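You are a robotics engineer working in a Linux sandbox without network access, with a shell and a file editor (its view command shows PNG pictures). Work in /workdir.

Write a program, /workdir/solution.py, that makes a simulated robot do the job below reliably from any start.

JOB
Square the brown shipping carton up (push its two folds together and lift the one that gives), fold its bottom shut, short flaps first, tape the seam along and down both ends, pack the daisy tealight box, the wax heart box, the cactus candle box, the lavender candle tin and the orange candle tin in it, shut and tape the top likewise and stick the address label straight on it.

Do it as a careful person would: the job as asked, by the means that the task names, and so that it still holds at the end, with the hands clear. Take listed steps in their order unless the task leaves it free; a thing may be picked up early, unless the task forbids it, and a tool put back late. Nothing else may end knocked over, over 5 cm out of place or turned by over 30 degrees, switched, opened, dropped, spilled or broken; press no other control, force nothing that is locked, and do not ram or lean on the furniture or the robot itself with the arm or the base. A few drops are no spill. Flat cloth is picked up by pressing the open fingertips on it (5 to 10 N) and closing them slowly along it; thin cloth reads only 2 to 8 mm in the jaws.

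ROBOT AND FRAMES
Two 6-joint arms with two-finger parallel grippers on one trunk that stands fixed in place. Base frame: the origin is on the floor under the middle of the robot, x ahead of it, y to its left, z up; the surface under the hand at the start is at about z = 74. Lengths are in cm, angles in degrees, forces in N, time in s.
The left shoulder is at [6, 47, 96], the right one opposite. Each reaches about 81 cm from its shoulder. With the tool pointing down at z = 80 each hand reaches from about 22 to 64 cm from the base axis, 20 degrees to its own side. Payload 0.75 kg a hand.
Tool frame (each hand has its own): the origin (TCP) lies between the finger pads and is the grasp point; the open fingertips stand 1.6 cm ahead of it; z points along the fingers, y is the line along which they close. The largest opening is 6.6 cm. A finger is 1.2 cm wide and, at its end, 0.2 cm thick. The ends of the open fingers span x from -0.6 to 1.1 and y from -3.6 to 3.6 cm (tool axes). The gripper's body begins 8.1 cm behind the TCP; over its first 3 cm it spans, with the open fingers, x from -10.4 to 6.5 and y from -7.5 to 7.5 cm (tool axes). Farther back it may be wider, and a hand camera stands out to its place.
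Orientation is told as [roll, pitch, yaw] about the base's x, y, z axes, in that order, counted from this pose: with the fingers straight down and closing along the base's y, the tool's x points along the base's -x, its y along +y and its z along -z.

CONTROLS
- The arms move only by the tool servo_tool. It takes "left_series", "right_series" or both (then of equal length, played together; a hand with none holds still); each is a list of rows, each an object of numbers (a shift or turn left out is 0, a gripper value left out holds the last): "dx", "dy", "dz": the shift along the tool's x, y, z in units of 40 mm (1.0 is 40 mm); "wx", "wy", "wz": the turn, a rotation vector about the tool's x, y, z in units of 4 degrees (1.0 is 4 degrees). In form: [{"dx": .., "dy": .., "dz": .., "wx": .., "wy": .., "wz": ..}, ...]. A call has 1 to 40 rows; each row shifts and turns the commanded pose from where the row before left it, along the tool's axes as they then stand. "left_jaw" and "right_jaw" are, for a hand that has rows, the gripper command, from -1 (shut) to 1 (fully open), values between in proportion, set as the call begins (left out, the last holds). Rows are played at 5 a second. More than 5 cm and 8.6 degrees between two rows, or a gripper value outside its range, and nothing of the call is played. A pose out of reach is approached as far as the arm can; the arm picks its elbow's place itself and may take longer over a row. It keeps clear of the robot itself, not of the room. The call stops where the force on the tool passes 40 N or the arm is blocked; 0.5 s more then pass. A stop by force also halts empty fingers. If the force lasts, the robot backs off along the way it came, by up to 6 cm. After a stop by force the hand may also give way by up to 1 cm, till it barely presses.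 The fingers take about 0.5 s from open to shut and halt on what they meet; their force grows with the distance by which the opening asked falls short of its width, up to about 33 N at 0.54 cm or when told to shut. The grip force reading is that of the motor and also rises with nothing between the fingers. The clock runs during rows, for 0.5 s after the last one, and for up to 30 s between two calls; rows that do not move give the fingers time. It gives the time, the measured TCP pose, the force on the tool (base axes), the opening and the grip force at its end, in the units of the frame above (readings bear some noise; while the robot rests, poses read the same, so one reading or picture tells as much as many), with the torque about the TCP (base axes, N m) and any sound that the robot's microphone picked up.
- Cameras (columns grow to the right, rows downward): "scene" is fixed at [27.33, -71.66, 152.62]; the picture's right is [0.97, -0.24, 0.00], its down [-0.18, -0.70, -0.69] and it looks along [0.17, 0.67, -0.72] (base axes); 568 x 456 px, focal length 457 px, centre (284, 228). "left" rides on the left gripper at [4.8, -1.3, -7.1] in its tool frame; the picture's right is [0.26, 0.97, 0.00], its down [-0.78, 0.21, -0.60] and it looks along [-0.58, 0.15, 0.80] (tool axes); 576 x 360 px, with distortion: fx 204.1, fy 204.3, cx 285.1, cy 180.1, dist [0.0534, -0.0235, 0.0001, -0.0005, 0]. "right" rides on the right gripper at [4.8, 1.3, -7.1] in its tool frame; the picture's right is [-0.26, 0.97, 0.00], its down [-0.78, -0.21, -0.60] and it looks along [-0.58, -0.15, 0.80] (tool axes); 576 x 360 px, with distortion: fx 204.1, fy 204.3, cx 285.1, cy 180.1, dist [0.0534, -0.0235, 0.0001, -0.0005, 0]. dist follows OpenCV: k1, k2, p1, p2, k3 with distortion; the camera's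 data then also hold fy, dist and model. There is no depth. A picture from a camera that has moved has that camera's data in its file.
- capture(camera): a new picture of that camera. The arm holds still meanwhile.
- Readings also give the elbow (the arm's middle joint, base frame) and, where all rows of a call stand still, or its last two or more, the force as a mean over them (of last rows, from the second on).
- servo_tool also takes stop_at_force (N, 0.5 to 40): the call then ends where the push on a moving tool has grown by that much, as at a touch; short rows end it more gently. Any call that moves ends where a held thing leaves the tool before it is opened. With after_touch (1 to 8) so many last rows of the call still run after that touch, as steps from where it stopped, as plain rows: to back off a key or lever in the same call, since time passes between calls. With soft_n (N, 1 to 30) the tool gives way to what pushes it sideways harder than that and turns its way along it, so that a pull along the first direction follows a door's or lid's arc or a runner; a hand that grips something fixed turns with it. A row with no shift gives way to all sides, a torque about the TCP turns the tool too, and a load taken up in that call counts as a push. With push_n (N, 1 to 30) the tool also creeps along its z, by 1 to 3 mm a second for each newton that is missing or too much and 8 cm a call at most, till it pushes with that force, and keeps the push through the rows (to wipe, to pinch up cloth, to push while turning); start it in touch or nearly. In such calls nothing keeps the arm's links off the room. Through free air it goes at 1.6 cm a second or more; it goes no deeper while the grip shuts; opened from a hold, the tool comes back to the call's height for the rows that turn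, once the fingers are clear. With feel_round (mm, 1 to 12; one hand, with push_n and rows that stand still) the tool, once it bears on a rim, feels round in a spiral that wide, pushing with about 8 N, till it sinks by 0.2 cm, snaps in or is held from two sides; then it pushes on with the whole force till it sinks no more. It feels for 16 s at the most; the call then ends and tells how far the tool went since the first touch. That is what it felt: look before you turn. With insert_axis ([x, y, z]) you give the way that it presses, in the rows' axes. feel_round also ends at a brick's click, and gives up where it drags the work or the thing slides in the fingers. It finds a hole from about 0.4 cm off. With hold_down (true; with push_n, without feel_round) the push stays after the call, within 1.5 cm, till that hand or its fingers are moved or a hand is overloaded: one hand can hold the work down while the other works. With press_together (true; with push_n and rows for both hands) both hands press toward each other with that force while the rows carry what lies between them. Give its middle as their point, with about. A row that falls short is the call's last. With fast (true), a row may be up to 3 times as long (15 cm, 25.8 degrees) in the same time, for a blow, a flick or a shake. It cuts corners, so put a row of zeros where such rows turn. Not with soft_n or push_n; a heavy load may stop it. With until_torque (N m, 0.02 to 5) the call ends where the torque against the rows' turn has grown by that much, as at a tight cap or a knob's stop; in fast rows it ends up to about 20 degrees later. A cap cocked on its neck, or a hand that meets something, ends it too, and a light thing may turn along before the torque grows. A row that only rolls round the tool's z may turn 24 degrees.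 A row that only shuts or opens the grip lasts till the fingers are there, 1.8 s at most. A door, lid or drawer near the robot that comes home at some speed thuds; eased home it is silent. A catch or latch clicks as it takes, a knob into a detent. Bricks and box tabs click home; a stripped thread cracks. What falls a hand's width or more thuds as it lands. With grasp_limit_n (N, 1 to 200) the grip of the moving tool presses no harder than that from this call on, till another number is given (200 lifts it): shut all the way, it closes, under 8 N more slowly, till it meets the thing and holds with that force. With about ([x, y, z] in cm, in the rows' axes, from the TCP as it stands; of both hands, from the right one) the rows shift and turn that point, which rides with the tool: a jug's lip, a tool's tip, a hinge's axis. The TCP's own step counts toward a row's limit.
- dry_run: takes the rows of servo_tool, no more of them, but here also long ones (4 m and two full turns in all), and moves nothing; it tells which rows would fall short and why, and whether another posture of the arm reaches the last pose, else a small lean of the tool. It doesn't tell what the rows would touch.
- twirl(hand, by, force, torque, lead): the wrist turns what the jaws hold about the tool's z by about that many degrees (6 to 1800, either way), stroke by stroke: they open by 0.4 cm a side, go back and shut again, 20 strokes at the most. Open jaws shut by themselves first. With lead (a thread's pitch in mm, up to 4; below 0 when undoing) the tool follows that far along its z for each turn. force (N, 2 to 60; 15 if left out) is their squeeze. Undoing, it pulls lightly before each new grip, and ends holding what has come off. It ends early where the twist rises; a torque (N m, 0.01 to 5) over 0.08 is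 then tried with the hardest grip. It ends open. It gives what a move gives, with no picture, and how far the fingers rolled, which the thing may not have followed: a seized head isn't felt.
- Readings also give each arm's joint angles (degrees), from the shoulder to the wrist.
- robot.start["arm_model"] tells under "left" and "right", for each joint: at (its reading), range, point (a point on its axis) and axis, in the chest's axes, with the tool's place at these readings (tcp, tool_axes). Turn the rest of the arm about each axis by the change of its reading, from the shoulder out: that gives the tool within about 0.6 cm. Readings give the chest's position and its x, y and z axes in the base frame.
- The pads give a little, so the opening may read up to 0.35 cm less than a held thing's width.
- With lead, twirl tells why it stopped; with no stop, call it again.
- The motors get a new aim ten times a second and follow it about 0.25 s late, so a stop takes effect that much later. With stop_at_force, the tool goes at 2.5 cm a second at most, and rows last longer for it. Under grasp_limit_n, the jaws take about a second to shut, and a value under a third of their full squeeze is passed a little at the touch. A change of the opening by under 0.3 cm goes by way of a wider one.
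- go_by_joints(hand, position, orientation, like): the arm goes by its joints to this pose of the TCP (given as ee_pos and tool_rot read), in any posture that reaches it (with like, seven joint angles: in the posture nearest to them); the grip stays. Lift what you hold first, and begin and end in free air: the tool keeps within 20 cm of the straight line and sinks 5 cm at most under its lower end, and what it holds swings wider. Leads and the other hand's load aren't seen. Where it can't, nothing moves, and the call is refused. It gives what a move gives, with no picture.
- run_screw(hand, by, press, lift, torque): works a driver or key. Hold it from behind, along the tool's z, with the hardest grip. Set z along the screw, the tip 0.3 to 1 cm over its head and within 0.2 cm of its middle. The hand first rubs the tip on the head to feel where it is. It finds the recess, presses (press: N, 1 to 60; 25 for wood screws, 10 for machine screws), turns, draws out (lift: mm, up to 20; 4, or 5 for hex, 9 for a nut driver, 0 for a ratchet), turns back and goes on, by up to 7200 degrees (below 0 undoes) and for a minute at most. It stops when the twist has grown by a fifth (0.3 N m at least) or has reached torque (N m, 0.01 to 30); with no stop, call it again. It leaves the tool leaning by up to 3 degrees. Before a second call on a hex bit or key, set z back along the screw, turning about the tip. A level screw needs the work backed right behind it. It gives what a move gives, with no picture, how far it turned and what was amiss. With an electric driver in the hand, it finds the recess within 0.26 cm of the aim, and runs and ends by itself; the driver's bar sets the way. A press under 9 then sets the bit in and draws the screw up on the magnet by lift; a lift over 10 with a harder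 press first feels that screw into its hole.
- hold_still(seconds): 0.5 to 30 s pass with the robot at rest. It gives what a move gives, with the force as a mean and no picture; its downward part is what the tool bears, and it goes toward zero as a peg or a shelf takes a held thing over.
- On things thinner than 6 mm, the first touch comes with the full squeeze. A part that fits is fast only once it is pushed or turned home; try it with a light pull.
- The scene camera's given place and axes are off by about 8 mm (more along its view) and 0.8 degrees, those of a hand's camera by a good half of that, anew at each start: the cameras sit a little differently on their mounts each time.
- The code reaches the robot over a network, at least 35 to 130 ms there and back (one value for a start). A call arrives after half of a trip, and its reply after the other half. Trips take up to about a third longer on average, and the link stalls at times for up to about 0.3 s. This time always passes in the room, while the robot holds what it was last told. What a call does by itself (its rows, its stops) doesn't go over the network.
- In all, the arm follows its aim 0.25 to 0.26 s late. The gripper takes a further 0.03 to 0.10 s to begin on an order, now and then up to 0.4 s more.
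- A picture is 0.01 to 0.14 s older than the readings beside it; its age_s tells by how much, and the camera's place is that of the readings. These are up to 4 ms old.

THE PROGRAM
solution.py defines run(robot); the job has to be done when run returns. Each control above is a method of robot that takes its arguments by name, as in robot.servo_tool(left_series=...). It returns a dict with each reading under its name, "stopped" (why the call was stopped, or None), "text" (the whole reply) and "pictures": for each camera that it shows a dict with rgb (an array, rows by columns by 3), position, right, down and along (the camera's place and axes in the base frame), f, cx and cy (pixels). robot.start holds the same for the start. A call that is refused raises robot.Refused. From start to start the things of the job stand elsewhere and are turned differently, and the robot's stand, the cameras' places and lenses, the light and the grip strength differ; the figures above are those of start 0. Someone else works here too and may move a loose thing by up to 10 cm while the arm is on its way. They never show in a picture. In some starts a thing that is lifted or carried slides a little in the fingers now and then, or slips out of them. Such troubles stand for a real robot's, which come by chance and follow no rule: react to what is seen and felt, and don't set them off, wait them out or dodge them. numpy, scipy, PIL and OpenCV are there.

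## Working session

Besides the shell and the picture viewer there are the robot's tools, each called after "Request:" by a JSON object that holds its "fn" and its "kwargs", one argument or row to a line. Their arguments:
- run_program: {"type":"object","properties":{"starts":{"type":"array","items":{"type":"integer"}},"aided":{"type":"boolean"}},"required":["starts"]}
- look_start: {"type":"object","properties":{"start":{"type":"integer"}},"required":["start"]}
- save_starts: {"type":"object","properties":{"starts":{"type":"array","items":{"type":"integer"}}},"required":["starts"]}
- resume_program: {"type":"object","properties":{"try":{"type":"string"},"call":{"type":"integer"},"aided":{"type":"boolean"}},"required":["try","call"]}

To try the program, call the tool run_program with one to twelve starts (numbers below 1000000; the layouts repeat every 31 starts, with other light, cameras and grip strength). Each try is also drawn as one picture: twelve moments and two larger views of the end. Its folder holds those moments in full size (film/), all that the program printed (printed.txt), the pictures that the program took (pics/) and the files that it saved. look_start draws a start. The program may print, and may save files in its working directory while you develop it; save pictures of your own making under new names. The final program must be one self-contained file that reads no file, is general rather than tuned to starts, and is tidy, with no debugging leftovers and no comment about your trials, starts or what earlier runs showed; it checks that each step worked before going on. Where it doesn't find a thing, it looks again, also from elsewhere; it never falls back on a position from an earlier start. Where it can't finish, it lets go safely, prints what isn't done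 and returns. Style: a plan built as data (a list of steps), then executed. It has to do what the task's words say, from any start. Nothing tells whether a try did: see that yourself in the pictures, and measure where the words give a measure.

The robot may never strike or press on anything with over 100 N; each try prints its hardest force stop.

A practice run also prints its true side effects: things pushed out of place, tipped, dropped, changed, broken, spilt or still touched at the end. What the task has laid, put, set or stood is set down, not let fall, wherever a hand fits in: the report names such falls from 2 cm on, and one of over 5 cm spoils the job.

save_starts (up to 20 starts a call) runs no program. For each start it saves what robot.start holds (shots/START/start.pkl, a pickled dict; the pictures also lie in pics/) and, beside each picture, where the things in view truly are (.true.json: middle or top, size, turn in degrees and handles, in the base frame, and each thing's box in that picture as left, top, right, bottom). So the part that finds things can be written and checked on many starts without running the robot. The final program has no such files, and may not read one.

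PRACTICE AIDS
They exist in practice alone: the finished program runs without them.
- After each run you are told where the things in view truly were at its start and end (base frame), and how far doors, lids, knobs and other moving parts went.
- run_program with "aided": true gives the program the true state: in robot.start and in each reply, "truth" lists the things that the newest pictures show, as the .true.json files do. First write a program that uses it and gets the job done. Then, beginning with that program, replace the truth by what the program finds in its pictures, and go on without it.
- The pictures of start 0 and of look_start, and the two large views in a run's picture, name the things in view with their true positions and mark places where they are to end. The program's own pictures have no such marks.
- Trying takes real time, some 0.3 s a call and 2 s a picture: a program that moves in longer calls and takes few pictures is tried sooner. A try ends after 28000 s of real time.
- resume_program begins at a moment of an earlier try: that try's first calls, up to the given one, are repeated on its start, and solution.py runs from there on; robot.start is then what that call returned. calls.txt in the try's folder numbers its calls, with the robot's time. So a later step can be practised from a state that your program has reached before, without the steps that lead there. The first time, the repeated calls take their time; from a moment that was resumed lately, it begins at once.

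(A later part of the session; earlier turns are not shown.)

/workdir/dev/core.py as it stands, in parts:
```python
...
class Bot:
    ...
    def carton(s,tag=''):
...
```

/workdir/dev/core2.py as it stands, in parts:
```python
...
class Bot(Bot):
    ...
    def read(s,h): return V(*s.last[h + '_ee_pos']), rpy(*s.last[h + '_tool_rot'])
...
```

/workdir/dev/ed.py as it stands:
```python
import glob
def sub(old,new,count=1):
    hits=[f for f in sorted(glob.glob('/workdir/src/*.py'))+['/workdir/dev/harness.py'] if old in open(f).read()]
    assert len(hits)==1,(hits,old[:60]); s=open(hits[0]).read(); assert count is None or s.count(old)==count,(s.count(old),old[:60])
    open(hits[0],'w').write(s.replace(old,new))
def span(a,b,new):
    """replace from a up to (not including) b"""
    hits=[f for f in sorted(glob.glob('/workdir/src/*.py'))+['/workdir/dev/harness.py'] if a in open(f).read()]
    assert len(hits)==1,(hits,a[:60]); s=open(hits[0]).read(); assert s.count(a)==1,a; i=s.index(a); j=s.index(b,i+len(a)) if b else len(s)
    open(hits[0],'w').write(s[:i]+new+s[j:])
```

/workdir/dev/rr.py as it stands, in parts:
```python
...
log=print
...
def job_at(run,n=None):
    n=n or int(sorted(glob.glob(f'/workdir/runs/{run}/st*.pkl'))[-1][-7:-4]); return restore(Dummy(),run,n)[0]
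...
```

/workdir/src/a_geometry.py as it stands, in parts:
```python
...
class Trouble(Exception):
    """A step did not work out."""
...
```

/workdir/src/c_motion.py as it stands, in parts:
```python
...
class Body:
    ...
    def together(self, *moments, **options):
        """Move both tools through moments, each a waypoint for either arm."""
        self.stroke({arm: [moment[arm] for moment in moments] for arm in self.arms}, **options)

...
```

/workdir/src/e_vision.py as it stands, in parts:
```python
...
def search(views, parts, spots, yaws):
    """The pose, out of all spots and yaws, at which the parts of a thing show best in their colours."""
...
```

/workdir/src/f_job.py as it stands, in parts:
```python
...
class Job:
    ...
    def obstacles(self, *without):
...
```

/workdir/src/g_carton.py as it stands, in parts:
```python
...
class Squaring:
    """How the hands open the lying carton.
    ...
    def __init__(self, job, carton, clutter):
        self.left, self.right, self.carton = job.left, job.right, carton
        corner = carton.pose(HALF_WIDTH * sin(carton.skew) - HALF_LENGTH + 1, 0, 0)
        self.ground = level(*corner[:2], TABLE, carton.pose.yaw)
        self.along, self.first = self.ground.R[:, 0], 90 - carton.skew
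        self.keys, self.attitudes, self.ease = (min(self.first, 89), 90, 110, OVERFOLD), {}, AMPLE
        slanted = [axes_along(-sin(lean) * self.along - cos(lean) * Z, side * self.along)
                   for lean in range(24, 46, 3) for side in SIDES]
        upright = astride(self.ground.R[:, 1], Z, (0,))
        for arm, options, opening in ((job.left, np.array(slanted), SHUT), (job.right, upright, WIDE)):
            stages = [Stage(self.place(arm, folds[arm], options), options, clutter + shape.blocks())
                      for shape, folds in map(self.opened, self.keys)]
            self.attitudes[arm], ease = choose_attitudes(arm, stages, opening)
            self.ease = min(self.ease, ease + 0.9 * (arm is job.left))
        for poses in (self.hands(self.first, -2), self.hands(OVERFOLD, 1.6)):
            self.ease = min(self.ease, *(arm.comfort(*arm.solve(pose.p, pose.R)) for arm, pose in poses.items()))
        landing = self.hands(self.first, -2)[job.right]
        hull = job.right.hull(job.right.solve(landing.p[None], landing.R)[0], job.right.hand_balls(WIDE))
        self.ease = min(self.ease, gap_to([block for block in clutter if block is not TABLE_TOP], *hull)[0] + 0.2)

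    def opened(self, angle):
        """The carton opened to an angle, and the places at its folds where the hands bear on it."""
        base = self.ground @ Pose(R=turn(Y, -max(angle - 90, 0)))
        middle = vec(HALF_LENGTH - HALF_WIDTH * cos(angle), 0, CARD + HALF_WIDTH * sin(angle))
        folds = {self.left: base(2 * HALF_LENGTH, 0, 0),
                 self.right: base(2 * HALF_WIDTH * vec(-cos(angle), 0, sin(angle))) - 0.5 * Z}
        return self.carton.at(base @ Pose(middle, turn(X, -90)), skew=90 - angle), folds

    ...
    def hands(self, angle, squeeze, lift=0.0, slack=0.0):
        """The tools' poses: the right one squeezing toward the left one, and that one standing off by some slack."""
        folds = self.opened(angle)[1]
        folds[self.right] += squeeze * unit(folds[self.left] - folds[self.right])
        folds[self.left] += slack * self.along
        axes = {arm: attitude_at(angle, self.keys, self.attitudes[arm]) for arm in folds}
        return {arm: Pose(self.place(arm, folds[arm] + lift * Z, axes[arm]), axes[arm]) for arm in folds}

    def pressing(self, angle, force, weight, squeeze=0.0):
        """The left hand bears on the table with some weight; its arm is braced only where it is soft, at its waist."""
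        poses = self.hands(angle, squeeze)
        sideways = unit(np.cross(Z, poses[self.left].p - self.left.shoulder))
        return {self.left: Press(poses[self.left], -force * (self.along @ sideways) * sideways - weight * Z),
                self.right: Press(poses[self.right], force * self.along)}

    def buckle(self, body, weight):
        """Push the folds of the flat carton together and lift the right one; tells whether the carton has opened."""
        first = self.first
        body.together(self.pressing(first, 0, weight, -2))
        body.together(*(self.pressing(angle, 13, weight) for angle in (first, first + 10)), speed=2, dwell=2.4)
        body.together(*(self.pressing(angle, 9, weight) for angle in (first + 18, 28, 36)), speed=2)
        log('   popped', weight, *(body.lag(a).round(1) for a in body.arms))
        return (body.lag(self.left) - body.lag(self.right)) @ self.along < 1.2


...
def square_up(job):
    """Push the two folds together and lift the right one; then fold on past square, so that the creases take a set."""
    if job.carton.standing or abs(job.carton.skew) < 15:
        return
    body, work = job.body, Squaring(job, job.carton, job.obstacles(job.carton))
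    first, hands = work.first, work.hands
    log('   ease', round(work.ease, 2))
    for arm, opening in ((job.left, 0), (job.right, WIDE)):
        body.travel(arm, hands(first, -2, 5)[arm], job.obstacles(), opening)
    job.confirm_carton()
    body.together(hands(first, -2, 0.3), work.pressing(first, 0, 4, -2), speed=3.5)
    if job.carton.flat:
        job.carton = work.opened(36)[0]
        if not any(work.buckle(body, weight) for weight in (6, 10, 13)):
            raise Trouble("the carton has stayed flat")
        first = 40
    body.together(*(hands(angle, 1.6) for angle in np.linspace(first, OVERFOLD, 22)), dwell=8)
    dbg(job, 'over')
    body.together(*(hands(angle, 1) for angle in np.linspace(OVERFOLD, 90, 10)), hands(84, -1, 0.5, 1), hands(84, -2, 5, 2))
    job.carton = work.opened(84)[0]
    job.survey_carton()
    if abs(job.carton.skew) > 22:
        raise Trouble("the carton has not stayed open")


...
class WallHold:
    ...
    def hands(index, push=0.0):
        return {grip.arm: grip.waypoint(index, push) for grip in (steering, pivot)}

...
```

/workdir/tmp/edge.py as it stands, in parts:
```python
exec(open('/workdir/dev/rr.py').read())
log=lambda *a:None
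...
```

```bash
cd /workdir; cat > tmp/t.py <<'EOF'
exec(open('/workdir/dev/rr.py').read())
import re
o=[]
for f in sorted(glob.glob('/workdir/runs/07[89]*/log.txt')+glob.glob('/workdir/runs/08*/log.txt')):
    run=f.split('/')[-2]; t=open(f).read(); s=int(re.search(r'mark (\d+).*next 4:',t)[1]); job=job_at(run,s)
    w=Squaring(job,job.carton,job.obstacles(job.carton))
    o.append((len(re.findall('popped',t)),run[2:].replace('_start','/'),[round(float(np.degrees(np.arccos(-a[2,2])))) for a in w.attitudes[job.left]],round(float(w.ease),1)))
for r in sorted(o,key=lambda r:r[2]): print(r,end=' ')
EOF
python3 tmp/t.py
```

```text
(1, '1/33', [27, 36, 39, 45], 0.6) (1, '1/32', [27, 36, 42, 45], 0.4) (1, '8/34', [27, 36, 45, 45], 0.6) (1, '8/35', [27, 36, 45, 45], -0.5) (1, '9/38', [27, 36, 45, 45], 0.6) (1, '0/38', [27, 36, 45, 45], 0.6) (1, '0/50', [27, 36, 45, 45], 0.6) (6, '1/40', [27, 36, 45, 45], 0.6) (1, '1/52', [27, 36, 45, 45], 0.6) (1, '1/53', [27, 36, 45, 45], 0.6) (3, '8/36', [27, 39, 45, 45], 0.4) (1, '8/37', [27, 39, 45, 45], 0.9) (1, '8/41', [27, 39, 45, 45], 0.9) (1, '9/36', [27, 39, 45, 45], 0.4) (1, '9/37', [27, 39, 45, 45], 0.9) (1, '9/41', [27, 39, 45, 45], 0.9) (1, '9/44', [27, 39, 45, 45], 1.1) (1, '9/45', [27, 39, 45, 45], 0.6) (1, '9/46', [27, 39, 45, 45], 0.9) (1, '0/41', [27, 39, 45, 45], 0.9) (1, '0/45', [27, 39, 45, 45], 0.6) (1, '0/46', [27, 39, 45, 45], 0.9) (0, '8/38', [30, 36, 45, 45], -1.9) (3, '9/47', [30, 39, 45, 45], 0.9) (1, '0/48', [30, 39, 45, 45], 0.7) (1, '0/49', [30, 39, 45, 45], 1.0) (1, '1/42', [30, 39, 45, 45], 1.2) (1, '8/43', [33, 39, 45, 45], 0.9) (1, '0/51', [33, 42, 45, 45], 0.4) (1, '8/39', [36, 42, 45, 45], 1.5) (1, '1/51', [36, 42, 45, 45], 1.3) (1, '1/31', [45, 45, 45, 45], 0.8) 
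```

```bash
cd /workdir; cat > tmp/e.py <<'EOF'
exec(open('/workdir/dev/ed.py').read())
sub('for lean in range(24, 46, 3)','for lean in range(36, 46, 3)')
sub('''        body.together(self.pressing(first, 0, weight, -2))
''','''        body.together(self.hands(first, -2, 0.3), self.pressing(first, 0, weight, -2), speed=3.5)
''')
span('''    body.together(hands(first, -2, 0.3), work.pressing(first, 0, 4, -2), speed=3.5)''','''    body.together(*(hands(angle, 1.6)''','''    if job.carton.flat:
        job.carton = work.opened(36)[0]
        if not any(work.buckle(body, weight) for weight in (6, 8, 10)):
            raise Trouble("the carton has stayed flat")
        first = 40
    else:
        body.together(hands(first, -2, 0.3), work.pressing(first, 0, 4, -2), speed=3.5)
''')
EOF
python3 tmp/e.py; dev/b TRIES=3
```

```text
(no output)
```

Request:
{"fn": "run_program", "kwargs": {
  "starts": [54,55,56,57,58,59,60,61],
  "aided": true
}}

```text
start 54: the program ran to its end; ended at 485 s after 218 calls; force stops 1, the hardest at 44 N; side effects: none; picture: runs/082_start54/film.png
truly, at the start (base frame, cm): brown shipping carton middle [33.6, -16.0, 74.2], turned -75.0 degrees; daisy tealight box middle [36.7, 13.6, 75.2], turned 92.0 degrees; brown shipping carton inside top [29.3, -17.1, 82.8], turned -75.0 degrees; wax heart box middle [29.1, 18.8, 75.3], turned -86.0 degrees; cactus candle box middle [30.8, 4.1, 76.0], turned 165.0 degrees; lavender candle tin middle [39.9, 4.4, 75.9], turned 172.0 degrees; orange candle tin middle [51.8, 20.1, 75.9], turned 46.0 degrees; address label middle [49.1, 7.5, 81.5], turned -90.0 degrees; brown shipping carton left bottom flap middle [24.0, -14.9, 74.9], turned to 0.0 degrees (shut 90.0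, open 0.0); brown shipping carton left wall middle [32.7, -12.6, 74.9], turned to 2.0 degrees (shut 90.0, open 0.0); brown shipping carton front bottom flap middle [24.6, -18.4, 74.2], turned to 0.0 degrees (shut 90.0, open 0.0); brown shipping carton left top flap middle [41.4, -10.2, 74.9], turned to 0.0 degrees (shut 90.0, open 0.0); brown shipping carton front top flap middle [42.7, -13.5, 74.2], turned to 0.0 degrees (shut 90.0, open 0.0); label feeder middle [51.7, 7.5, 77.7], turned -90.0 degrees; brown shipping carton back bottom flap middle [29.1, -34.8, 75.2], turned to 0.0 degrees (shut 90.0, open 0.0); brown shipping carton back wall middle [38.1, -32.3, 75.2], turned to 178.0 degrees (shut 90.0, open 0.0)
truly, at the end (base frame, cm): daisy tealight box middle [36.7, 13.6, 75.2], turned 92.0 degrees; brown shipping carton inside top [26.4, -10.8, 82.9], turned -73.0 degrees; wax heart box middle [29.1, 18.8, 75.3], turned -86.0 degrees; cactus candle box middle [60.6, 21.4, 76.0], turned -1.0 degrees; lavender candle tin middle [44.2, 18.7, 75.9], turned -98.0 degrees; orange candle tin middle [51.8, 20.1, 75.9], turned 46.0 degrees; address label middle [49.1, 7.5, 81.5], turned -90.0 degrees; label feeder middle [51.7, 7.5, 77.7], turned -90.0 degrees; brown shipping carton left top flap middle [38.2, -3.4, 74.9], turned to 0.0 degrees (shut 90.0, open 0.0); brown shipping carton front top flap middle [39.6, -6.6, 74.2], turned to 0.3 degrees (shut 90.0, open 0.0); care cards box middle [77.8, 14.0, 77.0], turned -92.0 degrees; brown shipping carton left wall middle [29.6, -6.1, 74.9], turned to 2.0 degrees (shut 90.0, open 0.0); brown shipping carton left bottom flap middle [21.0, -8.7, 74.8], turned to 0.4 degrees (shut 90.0, open 0.0); brown shipping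 carton front bottom flap middle [21.7, -12.2, 74.2], turned to -0.0 degrees (shut 90.0, open 0.0); brown shipping carton back bottom flap middle [26.7, -28.4, 75.2], turned to 0.1 degrees (shut 90.0, open 0.0); carton leaflet middle [74.5, -17.0, 87.3], turned -90.0 degrees
truly, parts that move: brown shipping carton left bottom flap turns from 90 (shut) to 0 (open) degrees: 0 at the start, 0 to 1.4 on the way, 0.4 at the end; brown shipping carton left wall turns from 90 (shut) to 0 (open) degrees: 2 at the start, 2 to 13.6 on the way, 2 at the end; brown shipping carton front bottom flap turns from 90 (shut) to 0 (open) degrees: 0 at the start, -1.1 to 0.5 on the way, -0 at the end; brown shipping carton left top flap turns from 90 (shut) to 0 (open) degrees: 0 at the start, 0 to 0 on the way, 0 at the end; brown shipping carton front top flap turns from 90 (shut) to 0 (open) degrees: 0 at the start, 0 to 0.3 on the way, 0.3 at the end; brown shipping carton back bottom flap turns from 90 (shut) to 0 (open) degrees: 0 at the start, 0 to 0.1 on the way, 0.1 at the end; brown shipping carton back wall turns from 90 (shut) to 0 (open) degrees: 178 at the start, 166.4 to 178 on the way, 178 at the end; brown shipping carton back top flap turns from 90 (shut) to 0 (open) degrees: 0 at the start, 0 to 0.2 on the way, 0.2 at the end

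start 55: the program ran to its end; ended at 1569 s after 799 calls; force stops 0; side effects: none; picture: runs/082_start55/film.png
truly, at the start (base frame, cm): brown shipping carton middle [44.4, -6.3, 74.2], turned -89.0 degrees; daisy tealight box middle [50.2, 30.9, 75.2], turned -7.0 degrees; brown shipping carton inside top [39.9, -6.3, 82.8], turned -89.0 degrees; wax heart box middle [37.9, 27.1, 75.3], turned -48.0 degrees; cactus candle box middle [34.7, 13.4, 76.0], turned 159.0 degrees; lavender candle tin middle [43.2, 12.8, 75.9], turned 151.0 degrees; orange candle tin middle [72.4, 30.1, 75.9], turned -179.0 degrees; address label middle [60.8, 16.5, 81.5], turned -77.0 degrees; brown shipping carton left bottom flap middle [35.3, -2.8, 74.9], turned to 0.0 degrees (shut 90.0, open 0.0); brown shipping carton front bottom flap middle [35.0, -6.3, 74.2], turned to 0.0 degrees (shut 90.0, open 0.0); brown shipping carton left wall middle [44.3, -2.7, 74.9], turned to 2.0 degrees (shut 90.0, open 0.0); brown shipping carton back bottom flap middle [35.1, -23.3, 75.2], turned to 0.0 degrees (shut 90.0, open 0.0); brown shipping carton left top flap middle [53.3, -2.7, 74.9], turned to 0.0 degrees (shut 90.0, open 0.0); brown shipping carton back wall middle [44.5, -23.2, 75.2], turned to 178.0 degrees (shut 90.0, open 0.0); brown shipping carton front top flap middle [53.7, -6.2, 74.2], turned to 0.0 degrees (shut 90.0, open 0.0); brown shipping carton right bottom flap middle [35.6, -26.8, 74.5], turned to -0.0 degrees (shut 90.0, open 0.0)
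truly, at the end (base frame, cm): brown shipping carton middle [46.9, -10.9, 79.2], turned -50.0 degrees; address label middle [36.6, -18.3, 84.5], turned -141.0 degrees; brown shipping carton back top flap middle [37.0, -19.3, 84.3], turned to 90.2 degrees (shut 90.0, open 0.0); brown shipping carton left top flap middle [35.3, -10.4, 83.9], turned to 90.0 degrees (shut 90.0, open 0.0); brown shipping carton back wall middle [33.6, -22.0, 79.2], turned to 90.5 degrees (shut 90.0, open 0.0); brown shipping carton front top flap middle [43.6, -13.6, 84.3], turned to 90.2 degrees (shut 90.0, open 0.0); brown shipping carton left wall middle [32.5, -7.1, 79.2], turned to 89.5 degrees (shut 90.0, open 0.0); brown shipping carton right top flap middle [45.3, -22.5, 83.9], turned to 90.0 degrees (shut 90.0, open 0.0); brown shipping carton right wall middle [48.1, -25.8, 79.2], turned to 89.5 degrees (shut 90.0, open 0.0)
truly, parts that move: brown shipping carton left bottom flap turns from 90 (shut) to 0 (open) degrees: 0 at the start, 0 to 155.2 on the way, 89.8 at the end; brown shipping carton front bottom flap turns from 90 (shut) to 0 (open) degrees: 0 at the start, 0 to 90.4 on the way, 90 at the end; brown shipping carton left wall turns from 90 (shut) to 0 (open) degrees: 2 at the start, 2 to 135 on the way, 89.5 at the end; brown shipping carton back bottom flap turns from 90 (shut) to 0 (open) degrees: 0 at the start, 0 to 90.3 on the way, 90 at the end; brown shipping carton left top flap turns from 90 (shut) to 0 (open) degrees: 0 at the start, 0 to 141.7 on the way, 90 at the end; brown shipping carton back wall turns from 90 (shut) to 0 (open) degrees: 178 at the start, 45 to 178 on the way, 90.5 at the end; brown shipping carton front top flap turns from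 90 (shut) to 0 (open) degrees: 0 at the start, -85.1 to 90.3 on the way, 90.2 at the end; brown shipping carton right bottom flap turns from 90 (shut) to 0 (open) degrees: -0 at the start, -0 to 152.2 on the way, 89.8 at the end

start 56: the program ran to its end; ended at 1385 s after 671 calls; force stops 1, the hardest at 40 N; side effects: none; picture: runs/082_start56/film.png
truly, at the start (base frame, cm): brown shipping carton middle [39.3, -13.8, 74.2], turned -90.0 degrees; daisy tealight box middle [44.6, 23.4, 75.2], turned -91.0 degrees; brown shipping carton inside top [34.9, -13.8, 82.8], turned -90.0 degrees; wax heart box middle [36.4, 25.8, 75.3], turned 75.0 degrees; cactus candle box middle [32.4, 14.3, 76.0], turned -109.0 degrees; lavender candle tin middle [43.3, 10.6, 75.9], turned 161.0 degrees; orange candle tin middle [57.3, 26.4, 75.9], turned 52.0 degrees; address label middle [57.0, 12.9, 81.5], turned -96.0 degrees; brown shipping carton left bottom flap middle [30.3, -10.2, 74.9], turned to 0.0 degrees (shut 90.0, open 0.0); brown shipping carton left wall middle [39.3, -10.2, 74.9], turned to 2.0 degrees (shut 90.0, open 0.0); brown shipping carton front bottom flap middle [29.9, -13.7, 74.2], turned to 0.0 degrees (shut 90.0, open 0.0); brown shipping carton left top flap middle [48.3, -10.3, 74.9], turned to 0.0 degrees (shut 90.0, open 0.0); brown shipping carton front top flap middle [48.7, -13.8, 74.2], turned to 0.0 degrees (shut 90.0, open 0.0); brown shipping carton back bottom flap middle [29.9, -30.7, 75.2], turned to 0.0 degrees (shut 90.0, open 0.0); brown shipping carton back wall middle [39.3, -30.7, 75.2], turned to 178.0 degrees (shut 90.0, open 0.0); brown shipping carton back top flap middle [48.7, -30.8, 75.2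], turned to 0.0 degrees (shut 90.0, open 0.0)
truly, at the end (base frame, cm): brown shipping carton middle [46.7, -11.1, 79.2], turned -51.0 degrees; address label middle [36.2, -18.3, 84.5], turned -142.0 degrees; brown shipping carton right top flap middle [44.8, -22.7, 83.9], turned to 89.9 degrees (shut 90.0, open 0.0); brown shipping carton back top flap middle [36.5, -19.3, 84.3], turned to 90.1 degrees (shut 90.0, open 0.0); brown shipping carton right wall middle [47.5, -26.1, 79.2], turned to 89.7 degrees (shut 90.0, open 0.0); red tape gun middle [53.8, -54.2, 76.9], turned -25.0 degrees; brown shipping carton back wall middle [33.2, -22.0, 79.2], turned to 90.3 degrees (shut 90.0, open 0.0); brown shipping carton front top flap middle [43.3, -13.8, 84.3], turned to 90.2 degrees (shut 90.0, open 0.0)
truly, parts that move: brown shipping carton left bottom flap turns from 90 (shut) to 0 (open) degrees: 0 at the start, 0 to 153.4 on the way, 89.7 at the end; brown shipping carton left wall turns from 90 (shut) to 0 (open) degrees: 2 at the start, 2 to 135 on the way, 89.7 at the end; brown shipping carton front bottom flap turns from 90 (shut) to 0 (open) degrees: 0 at the start, -0.6 to 90.4 on the way, 90 at the end; brown shipping carton left top flap turns from 90 (shut) to 0 (open) degrees: 0 at the start, 0 to 141.3 on the way, 89.9 at the end; brown shipping carton front top flap turns from 90 (shut) to 0 (open) degrees: 0 at the start, -85.4 to 90.3 on the way, 90.2 at the end; brown shipping carton back bottom flap turns from 90 (shut) to 0 (open) degrees: 0 at the start, -1 to 90.3 on the way, 90 at the end; brown shipping carton back wall turns from 90 (shut) to 0 (open) degrees: 178 at the start, 45 to 178 on the way, 90.3 at the end; brown shipping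 carton back top flap turns from 90 (shut) to 0 (open) degrees: 0 at the start, -88.4 to 90.3 on the way, 90.1 at the end

start 57: the program ran to its end; ended at 1248 s after 625 calls; force stops 0; side effects: none; picture: runs/082_start57/film.png
truly, at the start (base frame, cm): brown shipping carton middle [45.7, -14.0, 74.2], turned -100.0 degrees; daisy tealight box middle [47.9, 16.5, 75.2], turned -94.0 degrees; brown shipping carton inside top [41.3, -13.2, 82.8], turned -100.0 degrees; wax heart box middle [41.2, 17.6, 75.3], turned -89.0 degrees; cactus candle box middle [34.3, 6.5, 76.0], turned -172.0 degrees; lavender candle tin middle [48.4, 5.9, 75.9], turned -105.0 degrees; orange candle tin middle [65.4, 18.9, 75.9], turned 158.0 degrees; address label middle [61.9, 5.8, 81.5], turned -101.0 degrees; brown shipping carton back wall middle [42.7, -30.7, 75.2], turned to 178.0 degrees (shut 90.0, open 0.0); brown shipping carton back bottom flap middle [33.5, -29.1, 75.2], turned to 0.0 degrees (shut 90.0, open 0.0); brown shipping carton back top flap middle [51.9, -32.4, 75.2], turned to 0.0 degrees (shut 90.0, open 0.0); brown shipping carton left wall middle [46.3, -10.5, 74.9], turned to 2.0 degrees (shut 90.0, open 0.0); brown shipping carton front bottom flap middle [36.4, -12.3, 74.2], turned to 0.0 degrees (shut 90.0, open 0.0); brown shipping carton left bottom flap middle [37.4, -8.9, 74.9], turned to 0.0 degrees (shut 90.0, open 0.0); brown shipping carton front top flap middle [54.9, -15.6, 74.2], turned to 0.0 degrees (shut 90.0, open 0.0); brown shipping carton left top flap middle [55.2, -12.1, 74.9], turned to 0.0 degrees (shut 90.0, open 0.0)
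truly, at the end (base frame, cm): brown shipping carton middle [47.0, -11.3, 79.2], turned -51.0 degrees; address label middle [36.7, -18.6, 84.5], turned -141.0 degrees; brown shipping carton right top flap middle [45.3, -23.0, 83.9], turned to 90.0 degrees (shut 90.0, open 0.0); red tape gun middle [49.5, -51.9, 76.9], turned 5.0 degrees; brown shipping carton back top flap middle [37.0, -19.6, 84.3], turned to 90.3 degrees (shut 90.0, open 0.0); brown shipping carton right wall middle [48.0, -26.3, 79.2], turned to 89.6 degrees (shut 90.0, open 0.0); brown shipping carton back wall middle [33.6, -22.3, 79.2], turned to 90.4 degrees (shut 90.0, open 0.0); brown shipping carton front top flap middle [43.7, -14.0, 84.3], turned to 90.2 degrees (shut 90.0, open 0.0); brown shipping carton left wall middle [32.7, -7.4, 79.2], turned to 89.6 degrees (shut 90.0, open 0.0); brown shipping carton left top flap middle [35.4, -10.7, 83.9], turned to 90.0 degrees (shut 90.0, open 0.0)
truly, parts that move: brown shipping carton back wall turns from 90 (shut) to 0 (open) degrees: 178 at the start, 45 to 178 on the way, 90.4 at the end; brown shipping carton back bottom flap turns from 90 (shut) to 0 (open) degrees: 0 at the start, -1.5 to 90.3 on the way, 90 at the end; brown shipping carton back top flap turns from 90 (shut) to 0 (open) degrees: 0 at the start, -89.1 to 90.3 on the way, 90.3 at the end; brown shipping carton left wall turns from 90 (shut) to 0 (open) degrees: 2 at the start, 2 to 135 on the way, 89.6 at the end; brown shipping carton front bottom flap turns from 90 (shut) to 0 (open) degrees: 0 at the start, -1.5 to 90.3 on the way, 90 at the end; brown shipping carton left bottom flap turns from 90 (shut) to 0 (open) degrees: 0 at the start, 0 to 150.3 on the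 way, 89.8 at the end; brown shipping carton front top flap turns from 90 (shut) to 0 (open) degrees: 0 at the start, -88.2 to 90.3 on the way, 90.2 at the end; brown shipping carton left top flap turns from 90 (shut) to 0 (open) degrees: 0 at the start, 0 to 141.5 on the way, 90 at the end

start 58: the program ran to its end; ended at 1314 s after 658 calls; force stops 0; side effects: none; picture: runs/082_start58/film.png
truly, at the start (base frame, cm): brown shipping carton middle [39.0, -11.0, 74.2], turned -71.0 degrees; daisy tealight box middle [39.6, 19.9, 75.2], turned 103.0 degrees; brown shipping carton inside top [34.8, -12.5, 82.8], turned -71.0 degrees; wax heart box middle [64.1, 24.5, 75.3], turned -168.0 degrees; cactus candle box middle [31.3, 8.8, 76.0], turned 102.0 degrees; lavender candle tin middle [40.7, 8.5, 75.9], turned -141.0 degrees; orange candle tin middle [31.2, 24.5, 75.9], turned 17.0 degrees; address label middle [51.4, 13.2, 81.5], turned -97.0 degrees; brown shipping carton left bottom flap middle [29.3, -10.6, 74.9], turned to 0.0 degrees (shut 90.0, open 0.0); brown shipping carton front bottom flap middle [30.1, -14.1, 74.2], turned to 0.0 degrees (shut 90.0, open 0.0); brown shipping carton left wall middle [37.8, -7.7, 74.9], turned to 2.0 degrees (shut 90.0, open 0.0); label feeder middle [53.9, 12.8, 77.7], turned -97.0 degrees; brown shipping carton back bottom flap middle [35.7, -30.1, 75.2], turned to 0.0 degrees (shut 90.0, open 0.0); brown shipping carton left top flap middle [46.3, -4.7, 74.9], turned to 0.0 degrees (shut 90.0, open 0.0); brown shipping carton back wall middle [44.6, -27.0, 75.2], turned to 178.0 degrees (shut 90.0, open 0.0); brown shipping carton front top flap middle [47.9, -7.9, 74.2], turned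 to 0.0 degrees (shut 90.0, open 0.0)
truly, at the end (base frame, cm): brown shipping carton middle [46.9, -11.6, 79.2], turned -51.0 degrees; address label middle [36.6, -19.1, 84.5], turned -141.0 degrees; brown shipping carton back top flap middle [36.8, -19.9, 84.3], turned to 90.3 degrees (shut 90.0, open 0.0); brown shipping carton right top flap middle [45.1, -23.2, 83.9], turned to 90.0 degrees (shut 90.0, open 0.0); brown shipping carton back wall middle [33.4, -22.6, 79.2], turned to 90.1 degrees (shut 90.0, open 0.0); brown shipping carton left top flap middle [35.2, -11.0, 83.9], turned to 90.0 degrees (shut 90.0, open 0.0); brown shipping carton front top flap middle [43.5, -14.4, 84.3], turned to 90.2 degrees (shut 90.0, open 0.0); brown shipping carton right wall middle [47.8, -26.6, 79.2], turned to 89.9 degrees (shut 90.0, open 0.0); brown shipping carton left wall middle [32.4, -7.7, 79.2], turned to 89.9 degrees (shut 90.0, open 0.0); red tape gun middle [46.2, -47.6, 76.9], turned 14.0 degrees
truly, parts that move: brown shipping carton left bottom flap turns from 90 (shut) to 0 (open) degrees: 0 at the start, 0 to 150.9 on the way, 89.8 at the end; brown shipping carton front bottom flap turns from 90 (shut) to 0 (open) degrees: 0 at the start, 0 to 90.3 on the way, 90 at the end; brown shipping carton left wall turns from 90 (shut) to 0 (open) degrees: 2 at the start, 2 to 135 on the way, 89.9 at the end; brown shipping carton back bottom flap turns from 90 (shut) to 0 (open) degrees: 0 at the start, 0 to 90.3 on the way, 90 at the end; brown shipping carton left top flap turns from 90 (shut) to 0 (open) degrees: 0 at the start, 0 to 141.5 on the way, 90 at the end; brown shipping carton back wall turns from 90 (shut) to 0 (open) degrees: 178 at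 the start, 45 to 178 on the way, 90.1 at the end; brown shipping carton front top flap turns from 90 (shut) to 0 (open) degrees: 0 at the start, -87.2 to 90.3 on the way, 90.2 at the end; brown shipping carton right bottom flap turns from 90 (shut) to 0 (open) degrees: -0 at the start, -0 to 150.5 on the way, 89.8 at the end

start 59: the program ran to its end; ended at 1367 s after 663 calls; force stops 0; side effects: none; picture: runs/082_start59/film.png
truly, at the start (base frame, cm): brown shipping carton middle [48.3, -14.2, 74.2], turned -92.0 degrees; daisy tealight box middle [40.3, 17.0, 75.2], turned -87.0 degrees; brown shipping carton inside top [43.8, -14.0, 82.8], turned -92.0 degrees; wax heart box middle [31.8, 16.5, 75.3], turned -87.0 degrees; cactus candle box middle [32.3, 5.5, 76.0], turned -87.0 degrees; lavender candle tin middle [45.0, 4.8, 75.9], turned 164.0 degrees; orange candle tin middle [50.7, 22.6, 75.9], turned 128.0 degrees; address label middle [55.8, 8.0, 81.5], turned -90.0 degrees; brown shipping carton left bottom flap middle [39.4, -10.3, 74.9], turned to 0.0 degrees (shut 90.0, open 0.0); brown shipping carton front bottom flap middle [38.9, -13.8, 74.2], turned to 0.0 degrees (shut 90.0, open 0.0); brown shipping carton back bottom flap middle [38.3, -30.8, 75.2], turned to 0.0 degrees (shut 90.0, open 0.0); brown shipping carton left wall middle [48.4, -10.6, 74.9], turned to 2.0 degrees (shut 90.0, open 0.0); label feeder middle [58.4, 8.0, 77.7], turned -90.0 degrees; brown shipping carton right bottom flap middle [38.5, -34.3, 74.5], turned to -0.0 degrees (shut 90.0, open 0.0); brown shipping carton back wall middle [47.6, -31.1, 75.2], turned to 178.0 degrees (shut 90.0, open 0.0); brown shipping carton right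 wall middle [47.5, -34.7, 74.5], turned to 2.0 degrees (shut 90.0, open 0.0)
truly, at the end (base frame, cm): brown shipping carton middle [47.0, -12.0, 79.2], turned -50.0 degrees; address label middle [36.7, -19.5, 84.5], turned -140.0 degrees; brown shipping carton right top flap middle [45.4, -23.6, 83.9], turned to 90.0 degrees (shut 90.0, open 0.0); brown shipping carton back top flap middle [37.0, -20.4, 84.3], turned to 90.2 degrees (shut 90.0, open 0.0); brown shipping carton back wall middle [33.7, -23.1, 79.2], turned to 90.2 degrees (shut 90.0, open 0.0); brown shipping carton right wall middle [48.2, -26.9, 79.2], turned to 89.8 degrees (shut 90.0, open 0.0); red tape gun middle [45.9, -56.1, 76.9], turned 9.0 degrees; brown shipping carton front top flap middle [43.7, -14.8, 84.3], turned to 90.2 degrees (shut 90.0, open 0.0); brown shipping carton left top flap middle [35.3, -11.5, 83.9], turned to 90.0 degrees (shut 90.0, open 0.0)
truly, parts that move: brown shipping carton left bottom flap turns from 90 (shut) to 0 (open) degrees: 0 at the start, 0 to 151 on the way, 89.8 at the end; brown shipping carton front bottom flap turns from 90 (shut) to 0 (open) degrees: 0 at the start, 0 to 90.3 on the way, 90 at the end; brown shipping carton back bottom flap turns from 90 (shut) to 0 (open) degrees: 0 at the start, 0 to 90.4 on the way, 90 at the end; brown shipping carton left wall turns from 90 (shut) to 0 (open) degrees: 2 at the start, 2 to 135 on the way, 89.8 at the end; brown shipping carton right bottom flap turns from 90 (shut) to 0 (open) degrees: -0 at the start, -0 to 153.5 on the way, 89.8 at the end; brown shipping carton back wall turns from 90 (shut) to 0 (open) degrees: 178 at the start, 45 to 178 on the way, 90.2 at the end; brown shipping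 carton right wall turns from 90 (shut) to 0 (open) degrees: 2 at the start, 2 to 135 on the way, 89.8 at the end; brown shipping carton left top flap turns from 90 (shut) to 0 (open) degrees: 0 at the start, 0 to 141.4 on the way, 90 at the end

start 60: the program ran to its end; ended at 1332 s after 639 calls; force stops 0; side effects: none; picture: runs/082_start60/film.png
truly, at the start (base frame, cm): brown shipping carton middle [43.7, -13.8, 74.2], turned -73.0 degrees; daisy tealight box middle [51.2, 17.9, 75.2], turned 176.0 degrees; brown shipping carton inside top [39.4, -15.2, 82.8], turned -73.0 degrees; wax heart box middle [36.0, 11.6, 75.3], turned -28.0 degrees; cactus candle box middle [45.5, 9.3, 76.0], turned -84.0 degrees; lavender candle tin middle [53.4, 9.1, 75.9], turned 93.0 degrees; orange candle tin middle [64.3, 19.6, 75.9], turned -35.0 degrees; address label middle [62.9, 6.9, 81.5], turned -96.0 degrees; brown shipping carton left bottom flap middle [34.0, -13.1, 74.9], turned to 0.0 degrees (shut 90.0, open 0.0); brown shipping carton front bottom flap middle [34.7, -16.6, 74.2], turned to 0.0 degrees (shut 90.0, open 0.0); brown shipping carton left wall middle [42.6, -10.5, 74.9], turned to 2.0 degrees (shut 90.0, open 0.0); brown shipping carton back bottom flap middle [39.7, -32.8, 75.2], turned to 0.0 degrees (shut 90.0, open 0.0); brown shipping carton left top flap middle [51.2, -7.8, 74.9], turned to 0.0 degrees (shut 90.0, open 0.0); brown shipping carton front top flap middle [52.6, -11.1, 74.2], turned to 0.0 degrees (shut 90.0, open 0.0); brown shipping carton back wall middle [48.7, -30.1, 75.2], turned to 178.0 degrees (shut 90.0, open 0.0); brown shipping carton right bottom flap middle [41.1, -36.1, 74.5],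 turned to -0.0 degrees (shut 90.0, open 0.0)
truly, at the end (base frame, cm): brown shipping carton middle [45.9, -11.4, 79.2], turned -48.0 degrees; address label middle [35.4, -19.0, 84.5], turned -139.0 degrees; brown shipping carton back top flap middle [36.1, -19.9, 84.3], turned to 90.3 degrees (shut 90.0, open 0.0); brown shipping carton left top flap middle [34.1, -11.3, 83.9], turned to 90.0 degrees (shut 90.0, open 0.0); brown shipping carton back wall middle [32.8, -22.8, 79.2], turned to 89.5 degrees (shut 90.0, open 0.0); brown shipping carton front top flap middle [42.7, -14.2, 84.3], turned to 90.2 degrees (shut 90.0, open 0.0); brown shipping carton right top flap middle [44.6, -22.9, 83.9], turned to 90.0 degrees (shut 90.0, open 0.0); brown shipping carton left wall middle [31.2, -8.0, 79.2], turned to 90.5 degrees (shut 90.0, open 0.0); brown shipping carton right wall middle [47.5, -26.2, 79.2], turned to 90.5 degrees (shut 90.0, open 0.0)
truly, parts that move: brown shipping carton left bottom flap turns from 90 (shut) to 0 (open) degrees: 0 at the start, 0 to 156.2 on the way, 89.8 at the end; brown shipping carton front bottom flap turns from 90 (shut) to 0 (open) degrees: 0 at the start, 0 to 90.5 on the way, 90 at the end; brown shipping carton left wall turns from 90 (shut) to 0 (open) degrees: 2 at the start, 2 to 135 on the way, 90.5 at the end; brown shipping carton back bottom flap turns from 90 (shut) to 0 (open) degrees: 0 at the start, 0 to 90.5 on the way, 90 at the end; brown shipping carton left top flap turns from 90 (shut) to 0 (open) degrees: 0 at the start, 0 to 141.3 on the way, 90 at the end; brown shipping carton front top flap turns from 90 (shut) to 0 (open) degrees: 0 at the start, -86 to 90.3 on the way, 90.2 at the end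; brown shipping carton back wall turns from 90 (shut) to 0 (open) degrees: 178 at the start, 45 to 178 on the way, 89.5 at the end; brown shipping carton right bottom flap turns from 90 (shut) to 0 (open) degrees: -0 at the start, -0 to 148.2 on the way, 89.8 at the end

start 61: the program ran to its end; ended at 1372 s after 679 calls; force stops 0; side effects: none; picture: runs/082_start61/film.png
truly, at the start (base frame, cm): daisy tealight box middle [46.3, 20.4, 75.2], turned 145.0 degrees; brown shipping carton inside top [45.3, -13.5, 82.8], turned -90.0 degrees; wax heart box middle [36.8, 16.5, 75.3], turned -87.0 degrees; cactus candle box middle [34.3, 7.5, 76.0], turned 51.0 degrees; lavender candle tin middle [46.3, 5.5, 75.9], turned -90.0 degrees; orange candle tin middle [63.4, 19.4, 75.9], turned 30.0 degrees; address label middle [60.8, 8.0, 81.5], turned -90.0 degrees; brown shipping carton left bottom flap middle [40.8, -10.0, 74.9], turned to 0.0 degrees (shut 90.0, open 0.0); brown shipping carton front bottom flap middle [40.4, -13.5, 74.2], turned to 0.0 degrees (shut 90.0, open 0.0); brown shipping carton left wall middle [49.8, -10.0, 74.9], turned to 2.0 degrees (shut 90.0, open 0.0); brown shipping carton back bottom flap middle [40.4, -30.5, 75.2], turned to 0.0 degrees (shut 90.0, open 0.0); brown shipping carton right bottom flap middle [40.8, -34.0, 74.5], turned to -0.0 degrees (shut 90.0, open 0.0); brown shipping carton back wall middle [49.8, -30.5, 75.2], turned to 178.0 degrees (shut 90.0, open 0.0); brown shipping carton left top flap middle [58.8, -10.0, 74.9], turned to 0.0 degrees (shut 90.0, open 0.0); brown shipping carton front top flap middle [59.2, -13.5, 74.2], turned to 0.0 degrees (shut 90.0, open 0.0);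 brown shipping carton right wall middle [49.8, -34.0, 74.5], turned to 2.0 degrees (shut 90.0, open 0.0)
truly, at the end (base frame, cm): brown shipping carton middle [47.4, -11.8, 79.2], turned -51.0 degrees; address label middle [37.1, -18.9, 84.5], turned -141.0 degrees; brown shipping carton back top flap middle [37.3, -20.0, 84.3], turned to 90.3 degrees (shut 90.0, open 0.0); brown shipping carton right top flap middle [45.7, -23.4, 83.9], turned to 90.0 degrees (shut 90.0, open 0.0); brown shipping carton left top flap middle [35.7, -11.2, 83.9], turned to 90.0 degrees (shut 90.0, open 0.0); brown shipping carton back wall middle [33.9, -22.8, 79.2], turned to 89.8 degrees (shut 90.0, open 0.0); brown shipping carton front top flap middle [44.1, -14.6, 84.3], turned to 90.2 degrees (shut 90.0, open 0.0); brown shipping carton right wall middle [48.4, -26.7, 79.2], turned to 90.2 degrees (shut 90.0, open 0.0); brown shipping carton left wall middle [33.0, -7.9, 79.2], turned to 90.2 degrees (shut 90.0, open 0.0)
truly, parts that move: brown shipping carton left bottom flap turns from 90 (shut) to 0 (open) degrees: 0 at the start, 0 to 151.4 on the way, 89.8 at the end; brown shipping carton front bottom flap turns from 90 (shut) to 0 (open) degrees: 0 at the start, -0.8 to 90.5 on the way, 90 at the end; brown shipping carton left wall turns from 90 (shut) to 0 (open) degrees: 2 at the start, 2 to 135 on the way, 90.2 at the end; brown shipping carton back bottom flap turns from 90 (shut) to 0 (open) degrees: 0 at the start, -1.3 to 90.5 on the way, 90 at the end; brown shipping carton right bottom flap turns from 90 (shut) to 0 (open) degrees: -0 at the start, -0 to 155.1 on the way, 89.8 at the end; brown shipping carton back wall turns from 90 (shut) to 0 (open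) degrees: 178 at the start, 45 to 178 on the way, 89.8 at the end; brown shipping carton left top flap turns from 90 (shut) to 0 (open) degrees: 0 at the start, 0 to 141.2 on the way, 90 at the end; brown shipping carton front top flap turns from 90 (shut) to 0 (open) degrees: 0 at the start, -83 to 90.3 on the way, 90.2 at the end
```

```bash
cd /workdir; dev/tr 082 | cut -c1-230; grep -c popped runs/082*/log.txt | tr '\n' ' '
```

```text
#### runs/082_start54
  [45 t=114.5 step 2:] #53 !!TROUBLE the cactus candle box has been moved make_room/shift_good/pick_up/confirm d=[-0 0.2 0] dyaw=0 tilt 0 lW 2 B:0,?,0,? T:0,?,0,0
  [76 t=163.5 step 4:] #96 !!TROUBLE the carton has not stayed open square_up d=[-0.1 0.2 0] dyaw=0 tilt 0 lW 2 B:0,?,0,0 T:0,?,0,0
  [131 t=283.9 step 4:] #151 !!TROUBLE the carton has not stayed open square_up d=[0 0.2 0] dyaw=0 tilt 0 lW 2 B:0,?,0,0 T:0,?,0,?
  [186 t=408.4 step 4:] #200 !!TROUBLE a move ended early: stopped in row 6 (left hand) square_up/<genexpr>/buckle/together/stroke/play d=[0.1 0.2 0] dyaw=0 tilt 0 lW 2 B:0,?,0,0 T:0,?,0,0
FAILED square the carton up
wall 547 cpu 39
#### runs/082_start55
  [44 t=109.7 step 2:] #52 !!TROUBLE the lavender candle tin has been moved make_room/shift_good/pick_up/confirm d=[0.3 0.1 0] dyaw=1 tilt 0 lW 2 B:0,?,0,0 T:0,?,0,?
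  [75 t=155.9 step 4:] #95 !!TROUBLE the carton has not stayed open square_up lW 2 rW 2 B:0,0,0,0 T:0,?,0,?
  [605 t=1196.8 step 21:]  TEXT 622 ['heard: snap, rip']
  [605 t=1196.8 step 21:]  TEXT 638 ['heard: rip, snap, rip']
  [649 t=1289.7 step 23:] #666 !!TROUBLE the tape does not lie all along the seam and down both ends check_tape d=[0.3 -0.3 -0] dyaw=1 tilt 90 lW 90 rW 90 B:?,?,?,? T:90,90,90,90
  [699 t=1368.5 step 21:]  TEXT 739 ['heard: snap, rip']
FINISHED
wall 1501 cpu 87
#### runs/082_start56
  [50 t=131.9 step 4:] #60 !!TROUBLE a move ended early: stopped in row 14 (right hand) square_up/together/stroke/play d=[2.8 -1 4] dyaw=1 tilt 20 lW 2 B:0,?,0,0 T:0,?,0,0
FINISHED
wall 1311 cpu 78
#### runs/082_start57
FINISHED
wall 1235 cpu 70
#### runs/082_start58
FINISHED
wall 1322 cpu 75
#### runs/082_start59
  [558 t=1149.5 step 21:]  TEXT 596 ['heard: snap, rip']
FINISHED
wall 1349 cpu 70
#### runs/082_start60
FINISHED
wall 1296 cpu 72
#### runs/082_start61
  [405 t=839.8 step 16:] #428 !!TROUBLE the lavender candle tin has been moved pack/pick_up/confirm d=[-0.4 -0.6 -0] dyaw=0 tilt 90 lW 90 B:90,?,90,90 T:0,?,-46,-51
FINISHED
wall 1347 cpu 72
runs/082_start54/log.txt:4 runs/082_start55/log.txt:2 runs/082_start56/log.txt:2 runs/082_start57/log.txt:1 runs/082_start58/log.txt:1 runs/082_start59/log.txt:1 runs/082_start60/log.txt:1 runs/082_start61/log.txt:1 
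```

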